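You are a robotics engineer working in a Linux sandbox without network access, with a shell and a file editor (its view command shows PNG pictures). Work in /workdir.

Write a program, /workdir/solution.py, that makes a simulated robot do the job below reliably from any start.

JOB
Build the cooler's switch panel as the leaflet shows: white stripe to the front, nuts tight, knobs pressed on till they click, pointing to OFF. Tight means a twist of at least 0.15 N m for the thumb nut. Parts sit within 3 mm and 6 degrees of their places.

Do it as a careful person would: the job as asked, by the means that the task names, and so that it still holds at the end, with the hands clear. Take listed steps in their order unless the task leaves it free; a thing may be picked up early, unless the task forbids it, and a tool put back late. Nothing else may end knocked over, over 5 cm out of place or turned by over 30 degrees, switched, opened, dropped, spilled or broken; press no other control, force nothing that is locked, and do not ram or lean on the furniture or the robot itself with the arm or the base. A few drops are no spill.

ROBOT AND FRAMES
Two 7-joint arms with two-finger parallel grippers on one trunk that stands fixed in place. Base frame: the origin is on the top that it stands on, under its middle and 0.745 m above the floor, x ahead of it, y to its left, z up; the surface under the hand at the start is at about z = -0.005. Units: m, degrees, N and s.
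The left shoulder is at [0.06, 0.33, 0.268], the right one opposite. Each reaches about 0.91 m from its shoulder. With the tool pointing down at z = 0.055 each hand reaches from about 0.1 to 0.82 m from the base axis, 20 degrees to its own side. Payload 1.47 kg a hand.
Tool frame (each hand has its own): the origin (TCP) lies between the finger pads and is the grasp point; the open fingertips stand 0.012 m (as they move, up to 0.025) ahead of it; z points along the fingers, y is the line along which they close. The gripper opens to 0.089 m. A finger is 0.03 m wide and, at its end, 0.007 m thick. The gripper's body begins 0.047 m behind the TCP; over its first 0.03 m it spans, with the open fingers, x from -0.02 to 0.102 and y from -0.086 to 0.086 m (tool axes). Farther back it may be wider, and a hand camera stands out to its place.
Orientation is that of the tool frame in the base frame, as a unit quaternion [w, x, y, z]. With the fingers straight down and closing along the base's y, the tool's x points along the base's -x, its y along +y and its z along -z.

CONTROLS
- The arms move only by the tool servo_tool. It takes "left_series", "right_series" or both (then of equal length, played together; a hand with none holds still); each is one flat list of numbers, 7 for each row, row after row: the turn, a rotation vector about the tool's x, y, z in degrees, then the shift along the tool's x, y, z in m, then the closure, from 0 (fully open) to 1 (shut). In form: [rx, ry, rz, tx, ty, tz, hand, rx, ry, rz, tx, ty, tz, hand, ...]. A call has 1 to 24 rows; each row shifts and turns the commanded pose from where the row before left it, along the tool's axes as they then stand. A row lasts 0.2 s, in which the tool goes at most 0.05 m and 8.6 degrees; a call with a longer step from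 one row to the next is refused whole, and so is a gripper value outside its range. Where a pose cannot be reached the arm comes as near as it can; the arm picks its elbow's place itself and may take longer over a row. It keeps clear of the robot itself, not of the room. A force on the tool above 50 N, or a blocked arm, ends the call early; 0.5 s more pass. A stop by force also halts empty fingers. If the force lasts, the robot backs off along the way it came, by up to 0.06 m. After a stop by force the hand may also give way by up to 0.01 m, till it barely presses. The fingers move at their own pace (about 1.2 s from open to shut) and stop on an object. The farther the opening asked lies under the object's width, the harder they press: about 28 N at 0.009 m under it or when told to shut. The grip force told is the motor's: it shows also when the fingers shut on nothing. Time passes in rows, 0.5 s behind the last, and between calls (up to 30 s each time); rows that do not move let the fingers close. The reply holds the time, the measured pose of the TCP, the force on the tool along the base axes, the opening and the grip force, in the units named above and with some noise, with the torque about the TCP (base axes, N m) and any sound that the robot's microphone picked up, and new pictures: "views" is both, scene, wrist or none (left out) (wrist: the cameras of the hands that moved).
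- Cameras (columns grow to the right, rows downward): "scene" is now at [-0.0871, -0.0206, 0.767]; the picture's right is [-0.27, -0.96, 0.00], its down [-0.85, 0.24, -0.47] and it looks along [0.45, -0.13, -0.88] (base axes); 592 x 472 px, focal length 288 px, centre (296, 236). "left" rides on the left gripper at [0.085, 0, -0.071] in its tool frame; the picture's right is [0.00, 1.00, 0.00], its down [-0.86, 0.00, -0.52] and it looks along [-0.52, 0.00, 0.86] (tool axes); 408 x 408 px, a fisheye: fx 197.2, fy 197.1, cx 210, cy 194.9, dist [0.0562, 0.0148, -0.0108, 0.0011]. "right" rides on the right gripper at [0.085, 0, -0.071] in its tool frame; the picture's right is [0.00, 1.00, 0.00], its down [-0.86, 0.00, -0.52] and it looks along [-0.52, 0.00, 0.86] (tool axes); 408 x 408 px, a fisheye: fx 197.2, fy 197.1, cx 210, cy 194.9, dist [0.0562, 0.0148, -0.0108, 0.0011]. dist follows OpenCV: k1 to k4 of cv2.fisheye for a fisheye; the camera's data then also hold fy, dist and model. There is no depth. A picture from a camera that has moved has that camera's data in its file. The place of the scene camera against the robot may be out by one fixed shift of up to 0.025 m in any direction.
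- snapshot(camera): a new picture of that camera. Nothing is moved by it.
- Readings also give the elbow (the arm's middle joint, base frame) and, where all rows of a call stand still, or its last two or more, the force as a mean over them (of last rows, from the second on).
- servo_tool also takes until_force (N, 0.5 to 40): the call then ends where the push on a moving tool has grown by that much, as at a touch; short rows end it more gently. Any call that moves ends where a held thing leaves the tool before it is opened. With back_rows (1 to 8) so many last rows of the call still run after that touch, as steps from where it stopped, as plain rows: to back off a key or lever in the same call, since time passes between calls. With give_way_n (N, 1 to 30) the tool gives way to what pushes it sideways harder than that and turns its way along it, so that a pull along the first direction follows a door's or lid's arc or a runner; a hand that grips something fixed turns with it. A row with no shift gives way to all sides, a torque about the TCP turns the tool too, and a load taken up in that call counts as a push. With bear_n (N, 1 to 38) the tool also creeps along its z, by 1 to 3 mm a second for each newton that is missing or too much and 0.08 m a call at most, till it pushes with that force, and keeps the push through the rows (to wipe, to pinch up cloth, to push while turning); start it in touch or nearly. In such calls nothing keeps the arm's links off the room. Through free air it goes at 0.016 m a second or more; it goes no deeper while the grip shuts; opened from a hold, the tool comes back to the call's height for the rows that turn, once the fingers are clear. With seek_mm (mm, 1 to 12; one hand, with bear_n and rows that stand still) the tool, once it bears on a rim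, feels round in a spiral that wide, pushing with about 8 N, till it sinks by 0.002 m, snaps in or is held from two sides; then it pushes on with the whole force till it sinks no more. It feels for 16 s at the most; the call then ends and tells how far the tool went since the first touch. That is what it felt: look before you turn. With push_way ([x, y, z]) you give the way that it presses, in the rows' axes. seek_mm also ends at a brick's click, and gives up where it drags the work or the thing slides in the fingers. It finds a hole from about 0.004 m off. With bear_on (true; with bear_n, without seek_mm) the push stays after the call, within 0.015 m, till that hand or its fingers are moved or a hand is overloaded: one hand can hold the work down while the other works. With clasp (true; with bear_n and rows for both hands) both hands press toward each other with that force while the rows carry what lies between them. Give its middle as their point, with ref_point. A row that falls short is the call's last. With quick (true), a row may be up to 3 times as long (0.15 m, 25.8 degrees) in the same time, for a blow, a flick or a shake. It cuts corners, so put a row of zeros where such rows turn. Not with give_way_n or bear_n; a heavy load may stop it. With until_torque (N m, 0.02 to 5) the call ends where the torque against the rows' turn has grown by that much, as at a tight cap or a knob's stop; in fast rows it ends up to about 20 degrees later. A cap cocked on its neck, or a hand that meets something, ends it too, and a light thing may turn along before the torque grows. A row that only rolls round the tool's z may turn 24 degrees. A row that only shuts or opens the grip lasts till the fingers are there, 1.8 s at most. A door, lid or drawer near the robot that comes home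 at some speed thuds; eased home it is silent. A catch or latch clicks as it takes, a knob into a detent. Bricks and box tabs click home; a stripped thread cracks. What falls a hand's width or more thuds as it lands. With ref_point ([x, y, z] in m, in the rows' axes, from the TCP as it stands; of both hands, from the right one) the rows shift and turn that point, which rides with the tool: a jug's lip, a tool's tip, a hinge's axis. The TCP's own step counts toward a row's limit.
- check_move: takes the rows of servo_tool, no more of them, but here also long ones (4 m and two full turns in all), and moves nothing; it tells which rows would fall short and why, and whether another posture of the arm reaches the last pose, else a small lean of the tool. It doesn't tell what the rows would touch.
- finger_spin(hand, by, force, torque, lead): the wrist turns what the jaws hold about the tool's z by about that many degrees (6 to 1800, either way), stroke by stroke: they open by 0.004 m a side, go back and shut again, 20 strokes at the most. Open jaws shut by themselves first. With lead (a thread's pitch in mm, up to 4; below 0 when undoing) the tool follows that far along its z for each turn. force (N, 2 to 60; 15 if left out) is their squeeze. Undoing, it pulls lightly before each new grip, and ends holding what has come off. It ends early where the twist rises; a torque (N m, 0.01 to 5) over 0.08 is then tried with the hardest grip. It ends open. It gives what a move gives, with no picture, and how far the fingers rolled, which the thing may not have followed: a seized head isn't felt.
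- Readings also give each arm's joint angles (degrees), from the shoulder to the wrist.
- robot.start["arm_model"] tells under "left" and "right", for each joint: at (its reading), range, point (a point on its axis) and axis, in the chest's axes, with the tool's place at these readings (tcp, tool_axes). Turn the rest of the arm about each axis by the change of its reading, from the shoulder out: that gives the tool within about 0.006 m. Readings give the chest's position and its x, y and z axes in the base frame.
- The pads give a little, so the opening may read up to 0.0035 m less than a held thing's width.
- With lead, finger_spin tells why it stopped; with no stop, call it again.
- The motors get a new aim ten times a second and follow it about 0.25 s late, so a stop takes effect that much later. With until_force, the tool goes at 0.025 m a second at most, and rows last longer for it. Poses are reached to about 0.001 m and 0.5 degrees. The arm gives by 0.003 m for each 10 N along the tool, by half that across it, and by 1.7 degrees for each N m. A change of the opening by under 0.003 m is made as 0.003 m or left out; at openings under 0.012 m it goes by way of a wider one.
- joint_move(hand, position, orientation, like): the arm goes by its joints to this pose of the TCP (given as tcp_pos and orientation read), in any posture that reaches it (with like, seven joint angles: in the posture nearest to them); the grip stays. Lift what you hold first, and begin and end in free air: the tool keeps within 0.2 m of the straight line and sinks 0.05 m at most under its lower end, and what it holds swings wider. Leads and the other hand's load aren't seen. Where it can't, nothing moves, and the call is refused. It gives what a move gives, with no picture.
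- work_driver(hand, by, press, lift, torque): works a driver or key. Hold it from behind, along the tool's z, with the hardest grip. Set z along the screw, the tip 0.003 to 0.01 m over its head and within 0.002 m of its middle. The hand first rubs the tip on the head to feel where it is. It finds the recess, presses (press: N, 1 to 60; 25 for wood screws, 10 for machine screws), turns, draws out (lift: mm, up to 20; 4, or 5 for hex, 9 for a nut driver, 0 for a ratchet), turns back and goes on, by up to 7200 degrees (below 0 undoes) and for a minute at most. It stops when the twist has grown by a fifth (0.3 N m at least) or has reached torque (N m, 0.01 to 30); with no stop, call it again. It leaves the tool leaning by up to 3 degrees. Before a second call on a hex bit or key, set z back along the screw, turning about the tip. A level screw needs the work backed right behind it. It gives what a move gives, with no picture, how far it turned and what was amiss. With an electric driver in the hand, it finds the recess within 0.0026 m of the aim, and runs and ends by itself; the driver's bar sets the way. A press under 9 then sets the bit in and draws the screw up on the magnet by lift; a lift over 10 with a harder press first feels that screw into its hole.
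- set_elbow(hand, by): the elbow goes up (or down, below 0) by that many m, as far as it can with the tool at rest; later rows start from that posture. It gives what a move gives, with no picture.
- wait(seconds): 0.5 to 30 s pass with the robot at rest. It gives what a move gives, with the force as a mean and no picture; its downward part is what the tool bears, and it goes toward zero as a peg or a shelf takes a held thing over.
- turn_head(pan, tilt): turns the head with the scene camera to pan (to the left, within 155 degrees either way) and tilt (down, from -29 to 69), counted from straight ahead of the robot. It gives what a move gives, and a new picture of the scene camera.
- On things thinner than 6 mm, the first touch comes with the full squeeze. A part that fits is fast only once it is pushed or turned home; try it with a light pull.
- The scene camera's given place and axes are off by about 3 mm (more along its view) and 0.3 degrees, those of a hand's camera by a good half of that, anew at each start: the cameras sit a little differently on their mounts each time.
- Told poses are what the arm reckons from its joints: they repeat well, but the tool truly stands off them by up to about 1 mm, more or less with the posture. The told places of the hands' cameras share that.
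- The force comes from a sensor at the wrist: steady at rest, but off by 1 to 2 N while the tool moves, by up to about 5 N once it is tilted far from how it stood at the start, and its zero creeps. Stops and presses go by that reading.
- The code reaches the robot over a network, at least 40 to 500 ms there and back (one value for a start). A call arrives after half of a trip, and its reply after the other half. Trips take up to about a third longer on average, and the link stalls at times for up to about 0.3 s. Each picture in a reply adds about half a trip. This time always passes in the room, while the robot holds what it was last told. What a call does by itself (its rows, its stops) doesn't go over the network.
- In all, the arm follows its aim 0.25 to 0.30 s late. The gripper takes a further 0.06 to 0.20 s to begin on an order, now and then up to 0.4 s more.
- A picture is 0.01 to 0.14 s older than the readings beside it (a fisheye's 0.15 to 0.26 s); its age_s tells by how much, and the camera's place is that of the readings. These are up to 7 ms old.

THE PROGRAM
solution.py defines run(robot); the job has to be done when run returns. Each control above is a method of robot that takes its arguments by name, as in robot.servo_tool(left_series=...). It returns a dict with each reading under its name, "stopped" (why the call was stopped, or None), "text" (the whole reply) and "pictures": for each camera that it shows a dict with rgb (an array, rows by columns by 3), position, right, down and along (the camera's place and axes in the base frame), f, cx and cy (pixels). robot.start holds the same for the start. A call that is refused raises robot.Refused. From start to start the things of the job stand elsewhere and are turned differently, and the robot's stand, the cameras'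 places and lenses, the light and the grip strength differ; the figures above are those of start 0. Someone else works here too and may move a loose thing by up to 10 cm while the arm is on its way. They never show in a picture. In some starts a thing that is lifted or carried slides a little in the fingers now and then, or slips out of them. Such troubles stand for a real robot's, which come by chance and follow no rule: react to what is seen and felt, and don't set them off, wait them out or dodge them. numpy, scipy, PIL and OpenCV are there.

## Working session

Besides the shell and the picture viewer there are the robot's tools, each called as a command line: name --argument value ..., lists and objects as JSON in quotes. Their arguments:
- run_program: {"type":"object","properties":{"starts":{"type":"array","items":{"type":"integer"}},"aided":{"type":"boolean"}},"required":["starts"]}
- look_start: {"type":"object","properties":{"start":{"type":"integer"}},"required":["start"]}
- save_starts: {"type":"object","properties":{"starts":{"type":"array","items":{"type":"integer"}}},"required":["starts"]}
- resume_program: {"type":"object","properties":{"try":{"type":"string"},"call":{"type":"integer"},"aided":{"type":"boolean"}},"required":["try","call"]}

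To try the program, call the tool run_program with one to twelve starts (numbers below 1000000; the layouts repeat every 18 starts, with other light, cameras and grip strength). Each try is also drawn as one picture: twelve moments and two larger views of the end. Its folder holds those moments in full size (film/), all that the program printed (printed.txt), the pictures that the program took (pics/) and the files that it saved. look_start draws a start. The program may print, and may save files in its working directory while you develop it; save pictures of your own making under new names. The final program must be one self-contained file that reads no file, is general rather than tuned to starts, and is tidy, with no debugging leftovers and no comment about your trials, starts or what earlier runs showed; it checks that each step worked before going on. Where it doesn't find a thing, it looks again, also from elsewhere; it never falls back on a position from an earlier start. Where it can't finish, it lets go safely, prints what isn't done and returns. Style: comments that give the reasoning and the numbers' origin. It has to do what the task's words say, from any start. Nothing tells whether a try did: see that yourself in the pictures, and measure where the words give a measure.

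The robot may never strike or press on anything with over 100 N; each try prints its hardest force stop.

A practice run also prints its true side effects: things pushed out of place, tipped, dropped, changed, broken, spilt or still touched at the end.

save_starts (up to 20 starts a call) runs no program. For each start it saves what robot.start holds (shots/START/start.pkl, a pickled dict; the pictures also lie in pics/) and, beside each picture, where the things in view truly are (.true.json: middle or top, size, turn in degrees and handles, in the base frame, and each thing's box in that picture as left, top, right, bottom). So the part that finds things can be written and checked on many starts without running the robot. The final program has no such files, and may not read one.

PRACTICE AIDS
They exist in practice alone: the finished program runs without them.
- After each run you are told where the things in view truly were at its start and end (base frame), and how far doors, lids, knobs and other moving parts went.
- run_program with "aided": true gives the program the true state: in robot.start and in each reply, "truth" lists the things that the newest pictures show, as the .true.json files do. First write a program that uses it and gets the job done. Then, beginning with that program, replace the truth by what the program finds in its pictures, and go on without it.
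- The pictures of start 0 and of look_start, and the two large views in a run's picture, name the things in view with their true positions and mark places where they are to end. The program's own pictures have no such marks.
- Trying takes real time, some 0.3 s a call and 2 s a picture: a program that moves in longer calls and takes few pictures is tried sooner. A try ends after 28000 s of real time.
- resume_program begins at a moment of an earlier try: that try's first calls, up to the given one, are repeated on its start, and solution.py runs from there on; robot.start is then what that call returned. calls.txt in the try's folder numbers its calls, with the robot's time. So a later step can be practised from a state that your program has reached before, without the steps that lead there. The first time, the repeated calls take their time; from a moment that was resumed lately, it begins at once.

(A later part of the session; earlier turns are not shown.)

```bash
cd /workdir && ls -la . src dev runs && wc -l src/*.py && cat src/a_head.py src/b_shape.py
```

```text
.:
total 80
drwxr-xr-x  8 agent agent  4096 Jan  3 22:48 .
drwxr-xr-x 22 root  root   4096 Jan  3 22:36 ..
drwxr-xr-x  2 agent agent  4096 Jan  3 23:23 dev
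drwxr-xr-x  2 agent agent  4096 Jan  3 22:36 pics
drwxr-xr-x 10 agent agent  4096 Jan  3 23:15 runs
drwxr-xr-x 20 agent agent  4096 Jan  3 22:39 shots
-rw-r--r--  1 agent agent 48167 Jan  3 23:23 solution.py
drwxr-xr-x  2 agent agent  4096 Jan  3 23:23 src
drwxr-xr-x  3 agent agent  4096 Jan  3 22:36 start0

dev:
total 112
drwxr-xr-x 2 agent agent 4096 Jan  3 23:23 .
drwxr-xr-x 8 agent agent 4096 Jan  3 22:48 ..
-rw-r--r-- 1 agent agent 5981 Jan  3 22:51 base0.py
-rw-r--r-- 1 agent agent 1268 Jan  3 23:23 devwrap.py
-rw-r--r-- 1 agent agent 2275 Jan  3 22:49 dims.py
-rw-r--r-- 1 agent agent  899 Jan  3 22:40 e1.py
-rw-r--r-- 1 agent agent 1242 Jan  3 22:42 e2.py
-rw-r--r-- 1 agent agent 1587 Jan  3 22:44 e3.py
-rw-r--r-- 1 agent agent 1332 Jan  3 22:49 e4.py
-rw-r--r-- 1 agent agent 1158 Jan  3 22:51 e5.py
-rw-r--r-- 1 agent agent 2906 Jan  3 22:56 e6.py
-rw-r--r-- 1 agent agent 3438 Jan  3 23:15 e7.py
-rw-r--r-- 1 agent agent  242 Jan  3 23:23 e8.py
-rw-r--r-- 1 agent agent 1203 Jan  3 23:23 fake.py
-rw-r--r-- 1 agent agent  759 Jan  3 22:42 kin0.py
-rw-r--r-- 1 agent agent 1152 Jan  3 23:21 lib.py
-rw-r--r-- 1 agent agent 1594 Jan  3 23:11 maps.py
-rw-r--r-- 1 agent agent  871 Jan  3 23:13 ov.py
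-rw-r--r-- 1 agent agent  986 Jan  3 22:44 t1.py
-rw-r--r-- 1 agent agent 1224 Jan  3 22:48 t2.py
-rw-r--r-- 1 agent agent 4392 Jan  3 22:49 t3.py
-rw-r--r-- 1 agent agent 1111 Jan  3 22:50 t4.py
-rw-r--r-- 1 agent agent  959 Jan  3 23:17 t5.py
-rw-r--r-- 1 agent agent 1552 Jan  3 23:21 t6.py
-rw-r--r-- 1 agent agent  327 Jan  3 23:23 t7.py
-rw-r--r-- 1 agent agent 1467 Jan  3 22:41 vt.py

runs:
total 40
drwxr-xr-x 10 agent agent 4096 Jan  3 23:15 .
drwxr-xr-x  8 agent agent 4096 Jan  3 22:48 ..
drwxr-xr-x  4 agent agent 4096 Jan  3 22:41 002_start12
drwxr-xr-x  3 agent agent 4096 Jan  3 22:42 003_start7
drwxr-xr-x  4 agent agent 4096 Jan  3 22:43 004_start7
drwxr-xr-x  4 agent agent 4096 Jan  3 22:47 005_start12
drwxr-xr-x  4 agent agent 4096 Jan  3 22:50 006_start12
drwxr-xr-x  4 agent agent 4096 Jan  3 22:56 007_start12
drwxr-xr-x  4 agent agent 4096 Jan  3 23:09 008_start12
drwxr-xr-x  4 agent agent 4096 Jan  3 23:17 009_start12

src:
total 68
drwxr-xr-x 2 agent agent  4096 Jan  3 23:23 .
drwxr-xr-x 8 agent agent  4096 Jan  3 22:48 ..
-rw-r--r-- 1 agent agent  2106 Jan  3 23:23 a_head.py
-rw-r--r-- 1 agent agent  6261 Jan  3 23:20 b_shape.py
-rw-r--r-- 1 agent agent  3003 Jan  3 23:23 c_models.py
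-rw-r--r-- 1 agent agent 14067 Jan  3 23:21 d_vision.py
-rw-r--r-- 1 agent agent  5565 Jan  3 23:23 e_body.py
-rw-r--r-- 1 agent agent 12790 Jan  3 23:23 f_arm.py
-rw-r--r-- 1 agent agent  2941 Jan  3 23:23 g_survey.py
   84 src/a_head.py
  128 src/b_shape.py
   51 src/c_models.py
  285 src/d_vision.py
  108 src/e_body.py
  249 src/f_arm.py
   61 src/g_survey.py
  966 total
"""Builds the cooler's switch panel in the leaflet's order."""
import itertools

import cv2
import numpy as np
from scipy.sparse.csgraph import dijkstra
from scipy.spatial import Delaunay
from scipy.spatial.distance import cdist
from scipy.spatial.transform import Rotation

MM = 0.001
UP = np.array([0.0, 0.0, 1.0])


class Trouble(Exception):
    """A step did not go as meant; the message says what was seen or felt."""


# ----------------------------------------------------------------------------
# Poses: 4 x 4 matrices, metres and degrees
# ----------------------------------------------------------------------------

def turn(axis, degrees):
    """Rotation matrices about axis 0, 1 or 2."""
    a = np.radians(degrees)
    i, j = (axis + 1) % 3, (axis + 2) % 3
    m = np.zeros(np.shape(a) + (3, 3))
    m[..., axis, axis] = 1
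    m[..., i, i] = m[..., j, j] = np.cos(a)
    m[..., j, i] = np.sin(a)
    m[..., i, j] = -np.sin(a)
    return m


def pose(place=(0, 0, 0), rotation=None, yaw=0.0):
    m = np.eye(4)
    m[:3, :3] = turn(2, yaw) if rotation is None else rotation
    m[:3, 3] = place
    return m


def inverse(m):
    return pose(-m[:3, :3].T @ m[:3, 3], m[:3, :3].T)


def apply(m, points):
    return np.asarray(points) @ m[:3, :3].T + m[:3, 3]


def shifted(m, by):
    return pose(m[:3, 3] + by, m[:3, :3])


def nudged(m, step):
    """m shifted by step[:3] and turned about its own origin by step[3:] (radians)."""
    return pose(m[:3, 3] + step[:3], cv2.Rodrigues(np.array(step[3:], float))[0] @ m[:3, :3])


def yaw_of(m):
    return np.degrees(np.arctan2(m[1, 0], m[0, 0]))


def lean_of(m):
    return np.degrees(np.arccos(np.clip(m[2, 2], -1, 1)))


def wrap(degrees, period=360.0):
    return (degrees + period / 2) % period - period / 2


def norm(v):
    return np.sqrt(np.sum(np.square(v), axis=-1))


def unit(v):
    return v / (norm(v)[..., None] + 1e-12)


def apart(a, b):
    """Distance and angle between two poses."""
    cos = (np.trace(a[:3, :3].T @ b[:3, :3]) - 1) / 2
    return norm(a[:3, 3] - b[:3, 3]), np.degrees(np.arccos(np.clip(cos, -1, 1)))


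# ----------------------------------------------------------------------------
# Shapes: boxes and upright cylinders, used both for seeing and for clearance
# ----------------------------------------------------------------------------

# Colours as the cameras show them once the bench top is scaled to a grey of 115.
COLOURS = {
    'bench': (115, 115, 115), 'blue': (12, 62, 122), 'black': (30, 30, 30),
    'yellow': (165, 125, 12), 'red': (135, 15, 10), 'green': (24, 82, 30),
    'brass': (135, 90, 12), 'navy': (48, 55, 100), 'white': (178, 170, 164),
    'cream': (165, 158, 142), 'wood': (135, 98, 58), 'steel': (140, 135, 130),
    'grey': (116, 116, 117), 'slate': (66, 66, 66), 'hole': (14, 14, 14),
    'flank': (118, 112, 106),
}
LABELS = list(COLOURS)
PALETTE = np.array([COLOURS[name] for name in LABELS], np.float32)


def box(colour, x0, x1, y0, y1, z0, z1):
    return colour, (x0, y0, z0), (x1, y1, z1), False, 0


def cyl(colour, radius, z0, z1, x=0, y=0, bore=0):
    return colour, (x - radius, y - radius, z0), (x + radius, y + radius, z1), True, bore


class Shape:
    """A rigid thing made of solids, which are given in millimetres."""

    def __init__(self, *solids):
        colour, low, high, is_round, bore = zip(*solids)
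        low, high = np.array(low) * MM, np.array(high) * MM
        self.solids = solids
        self.label = np.array([LABELS.index(c) for c in colour])
        self.centre, self.half = (low + high) / 2, np.abs(high - low) / 2
        self.round, self.bore = np.array(is_round), np.array(bore) * MM
        self.low, self.high = (self.centre - self.half).min(0), (self.centre + self.half).max(0)
        self.middle = (self.low + self.high) / 2
        self.size = norm(self.high - self.middle)
        self._rims = None

    def rims(self):
        """Points along all sharp edges, about 2 mm apart, with their tangents."""
        if self._rims is None:
            points, tangents = [], []
            for c, h, is_round, bore in zip(self.centre, self.half, self.round, self.bore):
                for side in (1, -1) if h[2] > 0.3 * MM else (1,):
                    for r in [r for r in (h[0], bore) if is_round and r > 0]:
                        a = np.linspace(0, 2 * np.pi, int(np.clip(r / MM * 3, 12, 48)), False)
                        points.append(c + np.c_[r * np.cos(a), r * np.sin(a), 0 * a + side * h[2]])
                        tangents.append(np.c_[-np.sin(a), np.cos(a), 0 * a])
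                    for axis, other in itertools.product(range(3), (1, -1)):
                        if is_round or h[axis] < 0.9 * MM:
                            continue
                        count = int(np.clip(h[axis] / MM, 1, 40))
                        u = np.tile(np.insert([float(other), side], axis, 0), (count, 1))
                        u[:, axis] = np.linspace(-1, 1, count + 2)[1:-1]
                        points.append(c + u * h)
                        tangents.append(np.tile(np.eye(3)[axis], (count, 1)))
            self._rims = np.concatenate(points), np.concatenate(tangents)
        return self._rims

    def outline(self, eye):
        """The rims plus the cylinders' flanks as they are seen from eye."""
        points, tangents = ([a] for a in self.rims())
        for c, h in zip(self.centre[self.round], self.half[self.round]):
            across = unit(np.array([c[1] - eye[1], eye[0] - c[0], 0])) * h[0]
            rise = np.linspace(-1, 1, int(h[2] / MM) + 2)[1:-1, None] * h[2] * UP
            points += [c + across + rise, c - across + rise]
            tangents.append(np.tile(UP, (2 * len(rise), 1)))
        return np.concatenate(points), np.concatenate(tangents)

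    def cast(self, eye, points, grow=0.0):
        """First hit of the rays eye -> points: its label (0 for none) and its share of the way."""
        o = (eye - self.centre).astype(np.float32)
        d = (points - eye).astype(np.float32) + np.float32(1e-9)
        h = (self.half + grow).astype(np.float32)
        mid, span = -o.T[:, None] / d.T[..., None], h.T[:, None] / np.abs(d.T[..., None])
        near, far = (mid - span).max(0), (mid + span).min(0)
        k = self.round
        if k.any():
            flat = (d[:, :2] ** 2).sum(1)[:, None]
            closest = -(d[:, :2] @ o[k, :2].T) / flat
            miss = (d[:, :1] * o[k, 1] - d[:, 1:2] * o[k, 0]) ** 2 / flat
            outer = np.sqrt(np.maximum(h[k, 0] ** 2 - miss, 0) / flat)
            inner = np.sqrt(np.maximum(self.bore[k] ** 2 - miss, 0) / flat)
            enter = np.maximum(near[:, k], closest - outer)
            near[:, k] = np.where(np.abs(enter - closest) < inner, closest + inner, enter)
            far[:, k] = np.minimum(far[:, k], closest + outer)
        near[(near >= far) | (near <= 0)] = np.inf
        share = near.min(1)
        return np.where(np.isfinite(share), self.label[near.argmin(1)], 0), share

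    def distance(self, points):
        """Signed distance of points from the nearest solid."""
        rel = np.abs(points[..., None, :] - self.centre)
        d = rel - self.half
        k = self.round
        d[..., k, 0] = norm(rel[..., k, :2]) - self.half[k, 0]
        d[..., k, 1] = -1
        return (norm(np.maximum(d, 0)) + np.minimum(d.max(-1), 0)).min(-1)


class Thing:
    """A shape somewhere in the room; its pose is None while it has not been found."""

    def __init__(self, name, shape, at=None):
        self.name, self.shape, self.pose = name, shape, at

    @property
    def middle(self):
        return apply(self.pose, self.shape.middle)

    def gap(self, centres, radii, enough=0.07):
        """Room between this thing and each ball; more than enough is not worked out."""
        local = apply(inverse(self.pose), centres)
        gaps = norm(local - np.clip(local, self.shape.low, self.shape.high))
        close = gaps - radii < enough
        gaps[close] = self.shape.distance(local[close])
        return gaps - radii

    def hides(self, eye, points, grow=1.5 * MM):
        back = inverse(self.pose)
        hidden = norm(np.cross(unit(points - eye), self.middle - eye)) < self.shape.size + 2 * grow
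        if hidden.any():
            hidden[hidden] = self.shape.cast(apply(back, eye), apply(back, points[hidden]), grow)[1] < 1
        return hidden
```

```bash
cd /workdir && cat src/c_models.py src/d_vision.py
```

```text
# ----------------------------------------------------------------------------
# The panel's parts, measured in millimetres from close pictures.  Each has its
# origin under its middle; on the chassis x runs to the right and y to the back.
# ----------------------------------------------------------------------------

def switch_shape(colour):
    return Shape(box(colour, -14.7, 14.7, -12.7, 12.7, 0, 21), cyl(colour, 4.7, 21, 27.4), cyl('white', 3, 27.4, 40),
                 *[box('brass', x - 2.1, x + 2.1, 12.7, 21, 4.6, 5.1) for x in (-7.5, 0, 7.5)])


def switch_frame(colour, x):
    return [box(colour, x - 18.5, x + 18.5, -16.5, -13.6, 11, 17.4),
            *[box(colour, x + s * 15.7, x + s * 18.5, -13.6, 13.6, 11, 17.4) for s in (1, -1)],
            *[box(colour, x + s * 11.1, x + s * 18.5, 13.6, 16.5, 11, 17.4) for s in (1, -1)]]


CHASSIS = Shape(box('wood', -162.5, 162.5, -43.5, 43.5, 0, 6), box('cream', -147.8, 147.8, -28.8, 28.8, 6, 11),
                *switch_frame('blue', -72), *switch_frame('black', 0), *switch_frame('yellow', 72),
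                cyl('red', 11.4, 11, 17.3, x=-36, bore=8.5), cyl('green', 12.4, 11, 17.3, x=36, bore=9.5),
                box('cream', 102, 118, -18, 18, 11, 23),
                *[s for x in (-137, 137) for s in (cyl('cream', 6, 11, 34, x=x), cyl('steel', 2.8, 34, 55, x=x))])
PLATE = Shape(box('navy', -148, 148, -29, 29, 0, 26), box('white', -144, 144, -29.2, -29, 8.5, 16.7),
              *[cyl('hole', r, 25.9, 26.1, x=x) for x, r in
                ((-137, 3.4), (-72, 5.7), (-36, 6.75), (0, 5.7), (36, 7.2), (72, 5.7), (137, 3.4))])
LAMP = Shape(cyl('red', 7.7, 0, 12), cyl('red', 5.75, 12, 29.8))
FUSE = Shape(cyl('green', 8.8, 0, 12.8), cyl('green', 6.45, 12.8, 30.5))
CAPACITOR = Shape(box('slate', -8.6, 8.6, -17.6, 17.6, 0, 20.9), box('grey', -8.6, 8.6, -17.6, 17.6, 20.9, 21))
NUT = Shape(cyl('brass', 7, 0, 5), cyl('brass', 10.8, 5, 14.2), cyl('hole', 3, 14.1, 14.3))
KNOB = Shape(cyl('flank', 19.2, 0, 16), cyl('white', 18.5, 16, 17.7), box('red', -1.2, 1.2, 4.3, 16.7, 17.7, 17.9))

# The leaflet is a tent card.  Its origin is the middle of its face's foot, from
# where the face leans back; all that lies behind the face counts as solid.
LEAFLET_FACE = Shape(box('flank', -210, 210, 0, 0.1, 0, 308))
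LEAFLET = Shape(box('white', -210, 210, 0, 20, 0, 310), box('white', -210, 210, 0, 170, 0, 200))
LEAFLET_LEAN = pose(rotation=turn(0, -30))
WALL = Shape(box('wood', -3000, 3000, 0, 1000, -100, 2000))


def fingertip(gap):
    """How far the tips stand ahead of the TCP: the fingers swing on 55 mm links."""
    return np.sqrt(0.055 ** 2 - (gap / 2 - 0.009) ** 2) - 0.0298


def finger_shape(gap):
    g, tip = gap / 2 / MM, fingertip(gap) / MM
    return Shape(*[solid for s in (1, -1) for solid in (
        box('hole', -15, 15, s * g, s * (g + 7), tip - 38, tip),
        box('hole', -15, 15, s * (g + 2), s * (g + 12), tip - 45, tip - 18),
        box('hole', -18, 18, s * g, s * (g + 40), tip - 75, tip - 38))])


# ----------------------------------------------------------------------------
# Pictures
# ----------------------------------------------------------------------------

def camera_of(picture):
    axes = np.c_[picture['right'], picture['down'], picture['along']]
    return pose(picture['position'], Rotation.from_matrix(axes).as_matrix())


def sample(image, uv):
    uv = np.asarray(uv, np.float32)
    return cv2.remap(image, uv[..., 0], uv[..., 1], cv2.INTER_CUBIC, borderMode=cv2.BORDER_REPLICATE)


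class View:
    """One picture, with its camera's pose and with what stood in its way at the time."""

    def __init__(self, picture, told, arm, screens, centres, radii):
        self.picture, self.told, self.arm = picture, told, arm
        self.screens = [Thing(t.name, t.shape, t.pose) for t in screens]
        self.centres, self.radii = centres, radii
        self._rgb = None

    @property
    def rgb(self):
        if self._rgb is None:
            self._rgb = cv2.GaussianBlur(np.asarray(self.picture['rgb'], np.float32), (0, 0), 0.6)
        return self._rgb

    @property
    def camera(self):
        return self.told @ self.arm.lens_error if self.arm else self.told

    @property
    def eye(self):
        return self.camera[:3, 3]

    def pixels(self, local):
        """Pixels of points that are given in the camera's own frame."""
        p = self.picture
        radius = norm(local[..., :2]) + 1e-12
        if p.get('model') == 'fisheye':
            angle = np.minimum(np.arctan2(radius, local[..., 2]), 1.5)
            scale = angle * np.polyval([*p['dist'][::-1], 1], angle ** 2) / radius
        else:
            scale = 1 / np.maximum(local[..., 2], 1e-3)
        return local[..., :2] * scale[..., None] * [p['f'], p.get('fy', p['f'])] + [p['cx'], p['cy']]

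    def project(self, points):
        return self.pixels(apply(inverse(self.camera), points))

    def shows(self, points, subject=None, grow=1.5 * MM):
        """Whether points of the shape subject are inside the picture with nothing else before them."""
        uv, eye = self.project(points), self.eye
        size = np.array(np.shape(self.picture['rgb'])[1::-1])
        ok = ((uv > 4) & (uv < size - 5)).all(-1)
        if self.arm:
            # The fisheye's corners are black and the gripper fills its lowest quarter.
            ok &= (norm(uv - size / 2) < 205) & (uv[..., 1] < self.picture['cy'] + 100)
        for screen in self.screens:
            if screen.shape is not subject:
                ok[ok] = ~screen.hides(eye, points[ok], grow)
        rays, balls = points[ok] - eye, self.centres - eye
        along = np.clip(unit(rays) @ balls.T, 0, None)
        ok[ok] = ~((norm(balls) ** 2 - along ** 2 < (self.radii + grow) ** 2) & (along < norm(rays)[:, None])).any(1)
        return ok


# ----------------------------------------------------------------------------
# Finding: pictures are laid together into a chart of the bench from above
# ----------------------------------------------------------------------------

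def tint(rgb, bench):
    """Colours against the bench's, as lightness and two hues.  Shade only changes the first."""
    r, g, b = np.moveaxis(np.log((np.maximum(rgb, 0) / bench + 0.2) / 1.2), -1, 0)
    return np.stack([(r + g + b) / 3, r - g, (r + g) / 2 - b], -1).astype(np.float32)


TINTS = tint(PALETTE, PALETTE[0])


def blurred(image, width):
    return cv2.GaussianBlur(np.asarray(image, np.float32), (0, 0), width)


class Chart:
    """A level slice through the things on the bench, in which all views agree on them."""
    CELL = 3 * MM

    def __init__(self, views, height, centre=(0.3, 0.0), span=(0.66, 1.08)):
        rows, columns = (2 * np.array(span) / (4 * self.CELL)).astype(int)
        self.corner = np.array([centre[0] - span[0], centre[1] - span[1], height])
        size = (4 * columns, 4 * rows)
        coarse = self.points(np.stack(np.mgrid[:rows, :columns], -1) * 4 + 1.5)
        total, self.weight = np.zeros((*size[::-1], 4), np.float32), np.full(size[::-1], 1e-9, np.float32)
        for view in views:
            shown = view.shows(coarse.reshape(-1, 3), grow=8 * MM).reshape(rows, columns)
            if shown.sum() < 30:
                continue
            sharpness = shown * (view.picture['f'] * (view.eye[2] - height) / norm(coarse - view.eye) ** 2) ** 2
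            rgb = sample(view.rgb, cv2.resize(view.project(coarse), size))
            tints = tint(rgb, cv2.resize(self.bench_colour(rgb[2::4, 2::4], sharpness), size))
            detail = np.abs(blurred(tints[..., 0], 0.7) - blurred(tints[..., 0], 2.5))
            weight = cv2.resize(sharpness, size, interpolation=cv2.INTER_NEAREST)
            total += np.dstack([tints, detail]) * weight[..., None]
            self.weight += weight
        total /= self.weight[..., None]
        self.tints, self.detail = total[..., :3], total[..., 3]

    @staticmethod
    def bench_colour(rgb, weight):
        """The bare bench's colour all over one view: the commonest colour, with its soft shadows."""
        logs = np.log(np.maximum(rgb, 0) + 10)

        def like(colour):
            off = logs - colour
            return (np.abs(off.mean(-1)) < 0.25) & (np.ptp(off, axis=-1) < 0.09) & (weight > 0)

        seen = logs[weight > 0]
        bare = max((like(c) for c in seen[::len(seen) // 25]), key=lambda mask: weight[mask].sum())
        usual = np.median(rgb[bare], 0)
        bare = like(np.log(usual + 10))[..., None] * np.ones(3)
        return (blurred(rgb * bare, 2.5) + 0.01 * usual) / (blurred(bare, 2.5) + 0.01) + 1e-3

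    def points(self, cells):
        return self.corner + np.insert(np.asarray(cells, float), 2, 0, -1) * self.CELL

    def read(self, layer, points):
        cells = np.rint((points - self.corner)[..., :2] / self.CELL).astype(int)
        cells = np.clip(cells, 0, np.array(self.weight.shape) - 1)
        return layer[cells[..., 0], cells[..., 1]]

    def likeness(self, shape, yaw=0.0, rim=3):
        """For each cell, how like the shape with a rim of bare bench it looks there (1 at best)."""
        n = int(norm(np.maximum(-shape.low, shape.high)[:2]) / self.CELL) + rim + 1
        grid = (self.points(np.stack(np.mgrid[-n:n + 1, -n:n + 1], -1)) - self.corner) @ turn(2, yaw)
        inside = ((grid >= shape.low) & (grid <= shape.high)).all(-1)
        label = np.zeros(inside.shape, int)
        label[inside] = shape.cast(20 * UP, grid[inside])[0]
        window = cv2.dilate(np.float32(label > 0), cv2.getStructuringElement(cv2.MORPH_ELLIPSE, (2 * rim + 1,) * 2))
        window = (window / window.sum())[..., None]
        pattern = blurred(TINTS[label], 0.8)
        mean = (pattern * window).sum((0, 1))

        def slide(image, kernel):
            return sum(cv2.filter2D(image[..., c], -1, kernel[..., c], borderType=cv2.BORDER_CONSTANT)
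                       for c in range(kernel.shape[-1]))

        # Lin's concordance: 0 on any plain surface, and 1 only where the colours themselves agree.
        shared, plain = slide(self.tints, window * pattern), slide(self.tints, window * mean)
        power = slide((self.tints ** 2).sum(-1, keepdims=True), window) + (window * pattern ** 2).sum()
        return 2 * (shared - plain) / (power - 2 * plain)

    def find(self, shape, yaws, rim=3):
        """The likeness and the pose of a shape where it fits best."""
        found = []
        for yaw in yaws:
            _, best, _, cell = cv2.minMaxLoc(self.likeness(shape, yaw, rim))
            found.append((best, pose(self.points(cell[::-1]), yaw=yaw)))
        return max(found, key=lambda f: f[0])

    def wall(self, chassis):
        """The pose of the line behind the chassis where the grey bench meets the reddish wall."""
        along, back = np.meshgrid(np.arange(-0.7, 0.7, 0.01), np.arange(0.25, 0.7, 0.005))
        found = []
        for yaw in np.arange(-14.0, 14.1):
            frame = chassis @ pose(yaw=yaw)
            points = apply(frame, np.dstack([along, back, 0 * back]))
            red, seen = np.clip(self.read(self.tints, points)[..., 1], 0, 0.15), self.read(self.weight, points) > 1
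            step = ((red[6:] - red[:-6]) * seen[6:] * seen[:-6]).sum(1)
            step = np.convolve(step, np.ones(5), 'same')
            found.append((step.max(), frame @ pose([0, back[step.argmax() + 3, 0], 0])))
        return max(found, key=lambda f: f[0])[1]


# ----------------------------------------------------------------------------
# Measuring: fit a shape's outline to the edges in one or more pictures
# ----------------------------------------------------------------------------

def borders(view, shape, at):
    """Outline points where one colour meets another: points, pixels, normals, both labels."""
    eye = apply(inverse(at), view.eye)
    points, tangents = shape.outline(eye)
    pixel = norm(points - eye)[:, None] / view.picture['f']
    across = unit(np.cross(tangents, points - eye)) * pixel
    # Both colours have to be over a pixel wide, or blur would merge two edges.
    probes = np.concatenate([points + s * across for s in (-1.2, -0.1, 0.1, 1.2)])
    label = shape.cast(eye, probes)[0].reshape(4, -1)
    keep = (label[0] == label[1]) & (label[1] != label[2]) & (label[2] == label[3])
    keep[keep] = view.shows(apply(at, points[keep]), shape)
    points, tangents, across = points[keep], tangents[keep], across[keep]
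    uv, ahead, beside = view.project(apply(at, np.array([points, points + tangents * 1e-4, points + across])))
    normal = unit(ahead - uv)[:, ::-1] * [1, -1]
    normal *= np.sign(((beside - uv) * normal).sum(1))[:, None]
    return points, uv, normal, label[1, keep], label[2, keep]


def contrast(step, before, after):
    """How strongly colour steps (points x samples x 3) go the way their labels promise."""
    promised = PALETTE[after] - PALETTE[before]
    signed = np.einsum('nkc,nc->nk', step, unit(promised))
    # Between like colours the light decides which side is brighter.
    return np.where(norm(promised)[:, None] > 60, signed, np.abs(step.sum(-1)) / np.sqrt(3))


def match(view, shape, at, reach):
    """Seeks each border point's edge within reach pixels: points, normals, pixels, weights."""
    points, uv, normal, before, after = borders(view, shape, at)
    if not len(points):
        return points, normal, uv, np.zeros(0)
    offsets = np.arange(-reach - 1, reach + 1.01, 0.5)
    profile = sample(view.rgb, uv[:, None] + offsets[:, None] * normal[:, None])
    slope = contrast(profile[:, 2:] - profile[:, :-2], before, after)
    left, mid, right = slope[:, :-2], slope[:, 1:-1], slope[:, 2:]
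    peak = (mid >= left) & (mid > right) & (mid > 0)
    best = (peak * mid * np.exp(-(offsets[2:-2] / reach) ** 2)).argmax(1)
    left, mid, right, peak = (a[np.arange(len(best)), best] for a in (left, mid, right, peak))
    found = offsets[2:-2][best] + peak * 0.25 * (left - right) / np.minimum(left - 2 * mid + right, -1e-6)
    # Grain gives slopes of about 3 grey levels a pixel.
    weight = peak * np.clip((mid - 3) / 9, 0, 1)
    return points, normal, uv + found[:, None] * normal, weight


def misfit(view, matched, at, camera=None):
    points, normal, found, _ = matched
    local = apply(inverse(view.camera if camera is None else camera) @ at, points)
    return ((view.pixels(local) - found) * normal).sum(1)


def solve(residual, weight, spread, width):
    """One robust Gauss-Newton step; spread is each unknown's prior scatter (0 keeps it fixed)."""
    spread = np.asarray(spread, float)
    x, free = np.zeros(len(spread)), np.flatnonzero(spread)
    r0 = residual(x)
    slope = np.stack([(residual(1e-5 * np.eye(len(x))[i]) - r0) / 1e-5 for i in free], 1)
    for _ in range(5):
        weighted = slope.T * weight / (1 + ((r0 + slope @ x[free]) / width) ** 2) ** 2
        x[free] = -np.linalg.solve(weighted @ slope + np.diag(spread[free] ** -2), weighted @ r0)
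    return x


ON_BENCH = (0.01, 0.01, 0, 0, 0, 0.3)
LEVEL = (0.01, 0.01, 0.01, 0, 0, 0.3)
FREE = (0.01, 0.01, 0.01, 0.2, 0.2, 0.2)


def refine(views, shape, at, spread=ON_BENCH, reaches=(5, 3, 2, 2)):
    """The pose near at that fits best, and the share of the outline that is found there."""
    quality = 0.0
    for reach in reaches:
        matched = [match(v, shape, at, reach) for v in views]
        weight = np.concatenate([m[3] for m in matched])
        if weight.sum() < 6:
            return at, 0.0

        def residual(x):
            return np.concatenate([misfit(v, m, nudged(at, x)) for v, m in zip(views, matched)])

        x = solve(residual, weight, spread, reach / 2)
        quality = np.mean(np.sqrt(weight) * (np.abs(residual(x)) < 0.9))
        at = nudged(at, x)
    return at, quality


def find_leaflet(views, chassis):
    """The leaflet's pose: the place behind the chassis where its outline lies on the most edges."""
    u = np.linspace(0.04, 0.96, 12)[:, None]
    corners = np.array([[x, 0, z] for x, z in ((-0.21, 0), (0.21, 0), (0.21, LEAFLET.high[2]), (-0.21, LEAFLET.high[2]))])
    rim = np.concatenate([a + u * (b - a) for a, b in zip(corners, np.roll(corners, -1, 0))])
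    inward = np.repeat([UP, [-1, 0, 0], -UP, [1, 0, 0]], len(u), 0) * 8 * MM
    places = apply(chassis, np.mgrid[-0.25:0.25:0.01, 0.1:0.34:0.01, 0:1].reshape(3, -1).T)
    found = []
    for yaw in yaw_of(chassis) + np.arange(-18, 18.1, 3):
        frame = pose(yaw=yaw) @ LEAFLET_LEAN
        score = 0
        for view in views:
            inner, outer = (sample(view.rgb, view.project(places[:, None] + apply(frame, rim + s * inward))) for s in (1, -1))
            # The median along each side leaves out a hand that hangs before it.
            step = np.median(np.log((np.abs(inner) + 20) / (np.abs(outer) + 20)).reshape(len(places), 4, -1, 3), 2)
            score = score + np.minimum(norm(step), 0.25).sum(1)
        found += [(score[i], shifted(frame, places[i])) for i in np.argsort(-score)[:3]]
    found.sort(key=lambda f: -f[0])
    return max((refine(views, LEAFLET_FACE, at, reaches=(6, 4, 3, 2)) for _, at in found[:6]), key=lambda f: f[1])
```

```bash
cd /workdir && cat src/e_body.py
```

```text
# ----------------------------------------------------------------------------
# The robot's body: kinematics and a coat of balls for clearance
# ----------------------------------------------------------------------------

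# Steps from joint to joint with all joints at zero, worked out from arm_model.
# The left arm is the right one's mirror image.
SHOULDER = {'left': np.array([0.06, 0.33, 0.268]), 'right': np.array([0.06, -0.33, 0.268])}
SENSE = {'left': np.array([-1, 1, -1, 1, -1, 1, -1]), 'right': np.ones(7)}
STEPS = np.array([[0, 0, 0], [0, 0, 0], [0, 0, 293], [52.5, 0, 0], [-77.5, 0, 342.5], [0, 0, 0], [-76, 0, 97]]) * MM
TOOL_LENGTH = 0.1498
RANGES = np.array([[-175, 175], [-116, 118], [-175, 175], [-3, 181], [-175, 175], [-95, 178], [-175, 175]])

# Link (7 is the tool), centre and radius in mm, laid over pictures of the arms.
BALLS = np.array([
    (0, 0, 0, -255, 62), (0, 0, 0, -200, 48), (0, 0, 0, -150, 48), (0, 0, 0, -100, 50), (0, 0, 0, -50, 52),
    (0, 0, -15, 0, 55), (0, 0, 30, 0, 55),
    (1, 0, 70, 0, 54), (1, 0, 82, 60, 40), (1, 0, 72, 125, 50), (1, 0, 30, 135, 52), (1, 0, 0, 150, 52),
    (2, 0, 0, -80, 48), (2, 20, 0, -40, 50), (2, 52, 25, 0, 52), (2, 52, -25, 0, 50),
    (3, 0, -62, 0, 46), (3, -35, -70, 55, 36), (3, -75, -58, 115, 44), (3, -77, 0, 108, 50),
    (4, 0, 0, -175, 46), (4, 0, 0, -125, 46), (4, 0, -48, -70, 38), (4, 0, -55, 0, 40),
    (5, 0, 0, 0, 45), (5, -76, 0, -22, 46), (5, -76, 0, 15, 44), (5, -76, 0, 55, 42),
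    (7, 0, 0, -145, 42), (7, 0, 0, -110, 42), (7, -38, 0, -97, 24), (7, 0, 30, -70, 24), (7, 0, -30, -70, 24),
    (7, 90, 0, -86, 23), (7, 58, 0, -108, 14),
])
PILLAR = Shape(box('slate', -92, 80, -76, 76, -15, 2), cyl('white', 64, 0, 22), cyl('white', 48, 0, 260),
               box('white', -105, 0, -28, 28, 15, 50))
MAST = Shape(cyl('grey', 54, -15, 48), cyl('black', 44, 48, 85), box('black', -70, 68, -23, 23, 85, 104),
             cyl('black', 36, 88, 114, x=-78))
POLE = Shape(box('black', -16, 16, -16, 16, 0, 660), box('black', -100, 120, -110, 110, 640, 800))
POLE_POSE = pose([0, 0, 0.1], turn(1, -14))


def finger_balls(gap):
    """Rows like those of BALLS for the fingertips' corners, the fingers and the knuckles."""
    g, tip = gap / 2 / MM, fingertip(gap) / MM
    half = [(x, g + y, tip, 0) for x in (-15, -7.5, 0, 7.5, 15) for y in (0, 7)]
    half += [(x, g + 6, tip - z, 6) for x in (-10, 0, 10) for z in (24, 36)] + [(0, g * 0.6 + 36, -48, 22)]
    return np.array([(7, x, s * y, z, radius) for x, y, z, radius in half for s in (1, -1)])


def link_frames(side, joints):
    """Origins (..., 8, 3) and axes (..., 8, 3, 3) of the seven links and the tool."""
    joints = np.asarray(joints) * SENSE[side]
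    origin, axes, origins, frames = SHOULDER[side], np.eye(3), [], []
    for i in range(7):
        origin = origin + axes @ STEPS[i]
        axes = axes @ turn(2 - i % 2, joints[..., i])
        origins.append(np.broadcast_to(origin, axes.shape[:-1]))
        frames.append(axes)
    origins.append(origin + axes[..., 2] * TOOL_LENGTH)
    frames.append(axes * [-1, -1, 1])
    return np.stack(origins, -2), np.stack(frames, -3)


def tool_at(side, joints):
    origins, frames = link_frames(side, joints)
    return pose(origins[7], frames[7])


def ball_centres(side, joints, balls=BALLS):
    origins, frames = link_frames(side, joints)
    link, local = balls[:, 0].astype(int), balls[:, 1:4] * MM
    local[link < 7, 1] *= SENSE[side][0]
    return origins[..., link, :] + np.einsum('...nij,nj->...ni', frames[..., link, :, :], local)


def postures(side, tool, rolls=np.arange(-168, 169, 4.0)):
    """All joint sets that give a tool pose, solved exactly for a row of last-joint angles."""
    axes6 = (tool[:3, :3] * [-1, -1, 1]) @ turn(2, -rolls)
    wrist = tool[:3, 3] - tool[:3, 2] * TOOL_LENGTH - axes6 @ STEPS[6] - SHOULDER[side]
    upper, fore = STEPS[2] + STEPS[3], STEPS[4]

    def slope(v):
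        return np.degrees(np.arctan2(v[..., 0], v[..., 2]))

    found = []
    with np.errstate(invalid='ignore'):
        cos = (norm(wrist) ** 2 - norm(upper) ** 2 - norm(fore) ** 2) / (2 * norm(upper) * norm(fore))
        q4 = np.degrees(np.arccos(cos)) + slope(upper) - slope(fore)
        in4, in6 = turn(1, -q4) @ upper + fore, np.einsum('nji,nj->ni', axes6, wrist)
        first = np.degrees(np.arcsin(-in6[:, 1] / in4[:, 0]))
        for q5 in (first, 180 - first):
            q6 = slope(np.einsum('nij,nj->ni', turn(2, -q5), in4)) - slope(in6)
            m = axes6 @ turn(1, -q6) @ turn(2, -q5) @ turn(1, -q4)
            for s in (1, -1):
                q1, q3 = np.degrees(np.arctan2([s * m[:, 1, 2], s * m[:, 2, 1]], [s * m[:, 0, 2], -s * m[:, 2, 0]]))
                found.append(np.c_[q1, s * np.degrees(np.arccos(m[:, 2, 2])), q3, q4, q5, q6, rolls])
        joints = wrap(np.concatenate(found))
    return joints[slack(joints) > 6] * SENSE[side]


def slack(joints):
    """Degrees left to the nearest joint's end."""
    return np.minimum(joints - RANGES[:, 0], RANGES[:, 1] - joints).min(-1)


def self_gap(centres):
    """Room between an arm's forearm and hand on one side and its pillar and upper arm on the other."""
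    near, far = BALLS[:, 0] <= 1, BALLS[:, 0] >= 4
    between = norm(centres[..., near, None, :] - centres[..., None, far, :])
    return (between - (BALLS[near, 4, None] + BALLS[far, 4]) * MM).min((-1, -2))


def downward(yaw, pitch=0.0):
    """Tool axes with the fingers down, the camera behind them, leaning ahead by pitch."""
    return turn(2, yaw) @ turn(1, -pitch) @ np.diag([-1.0, 1, -1])
```

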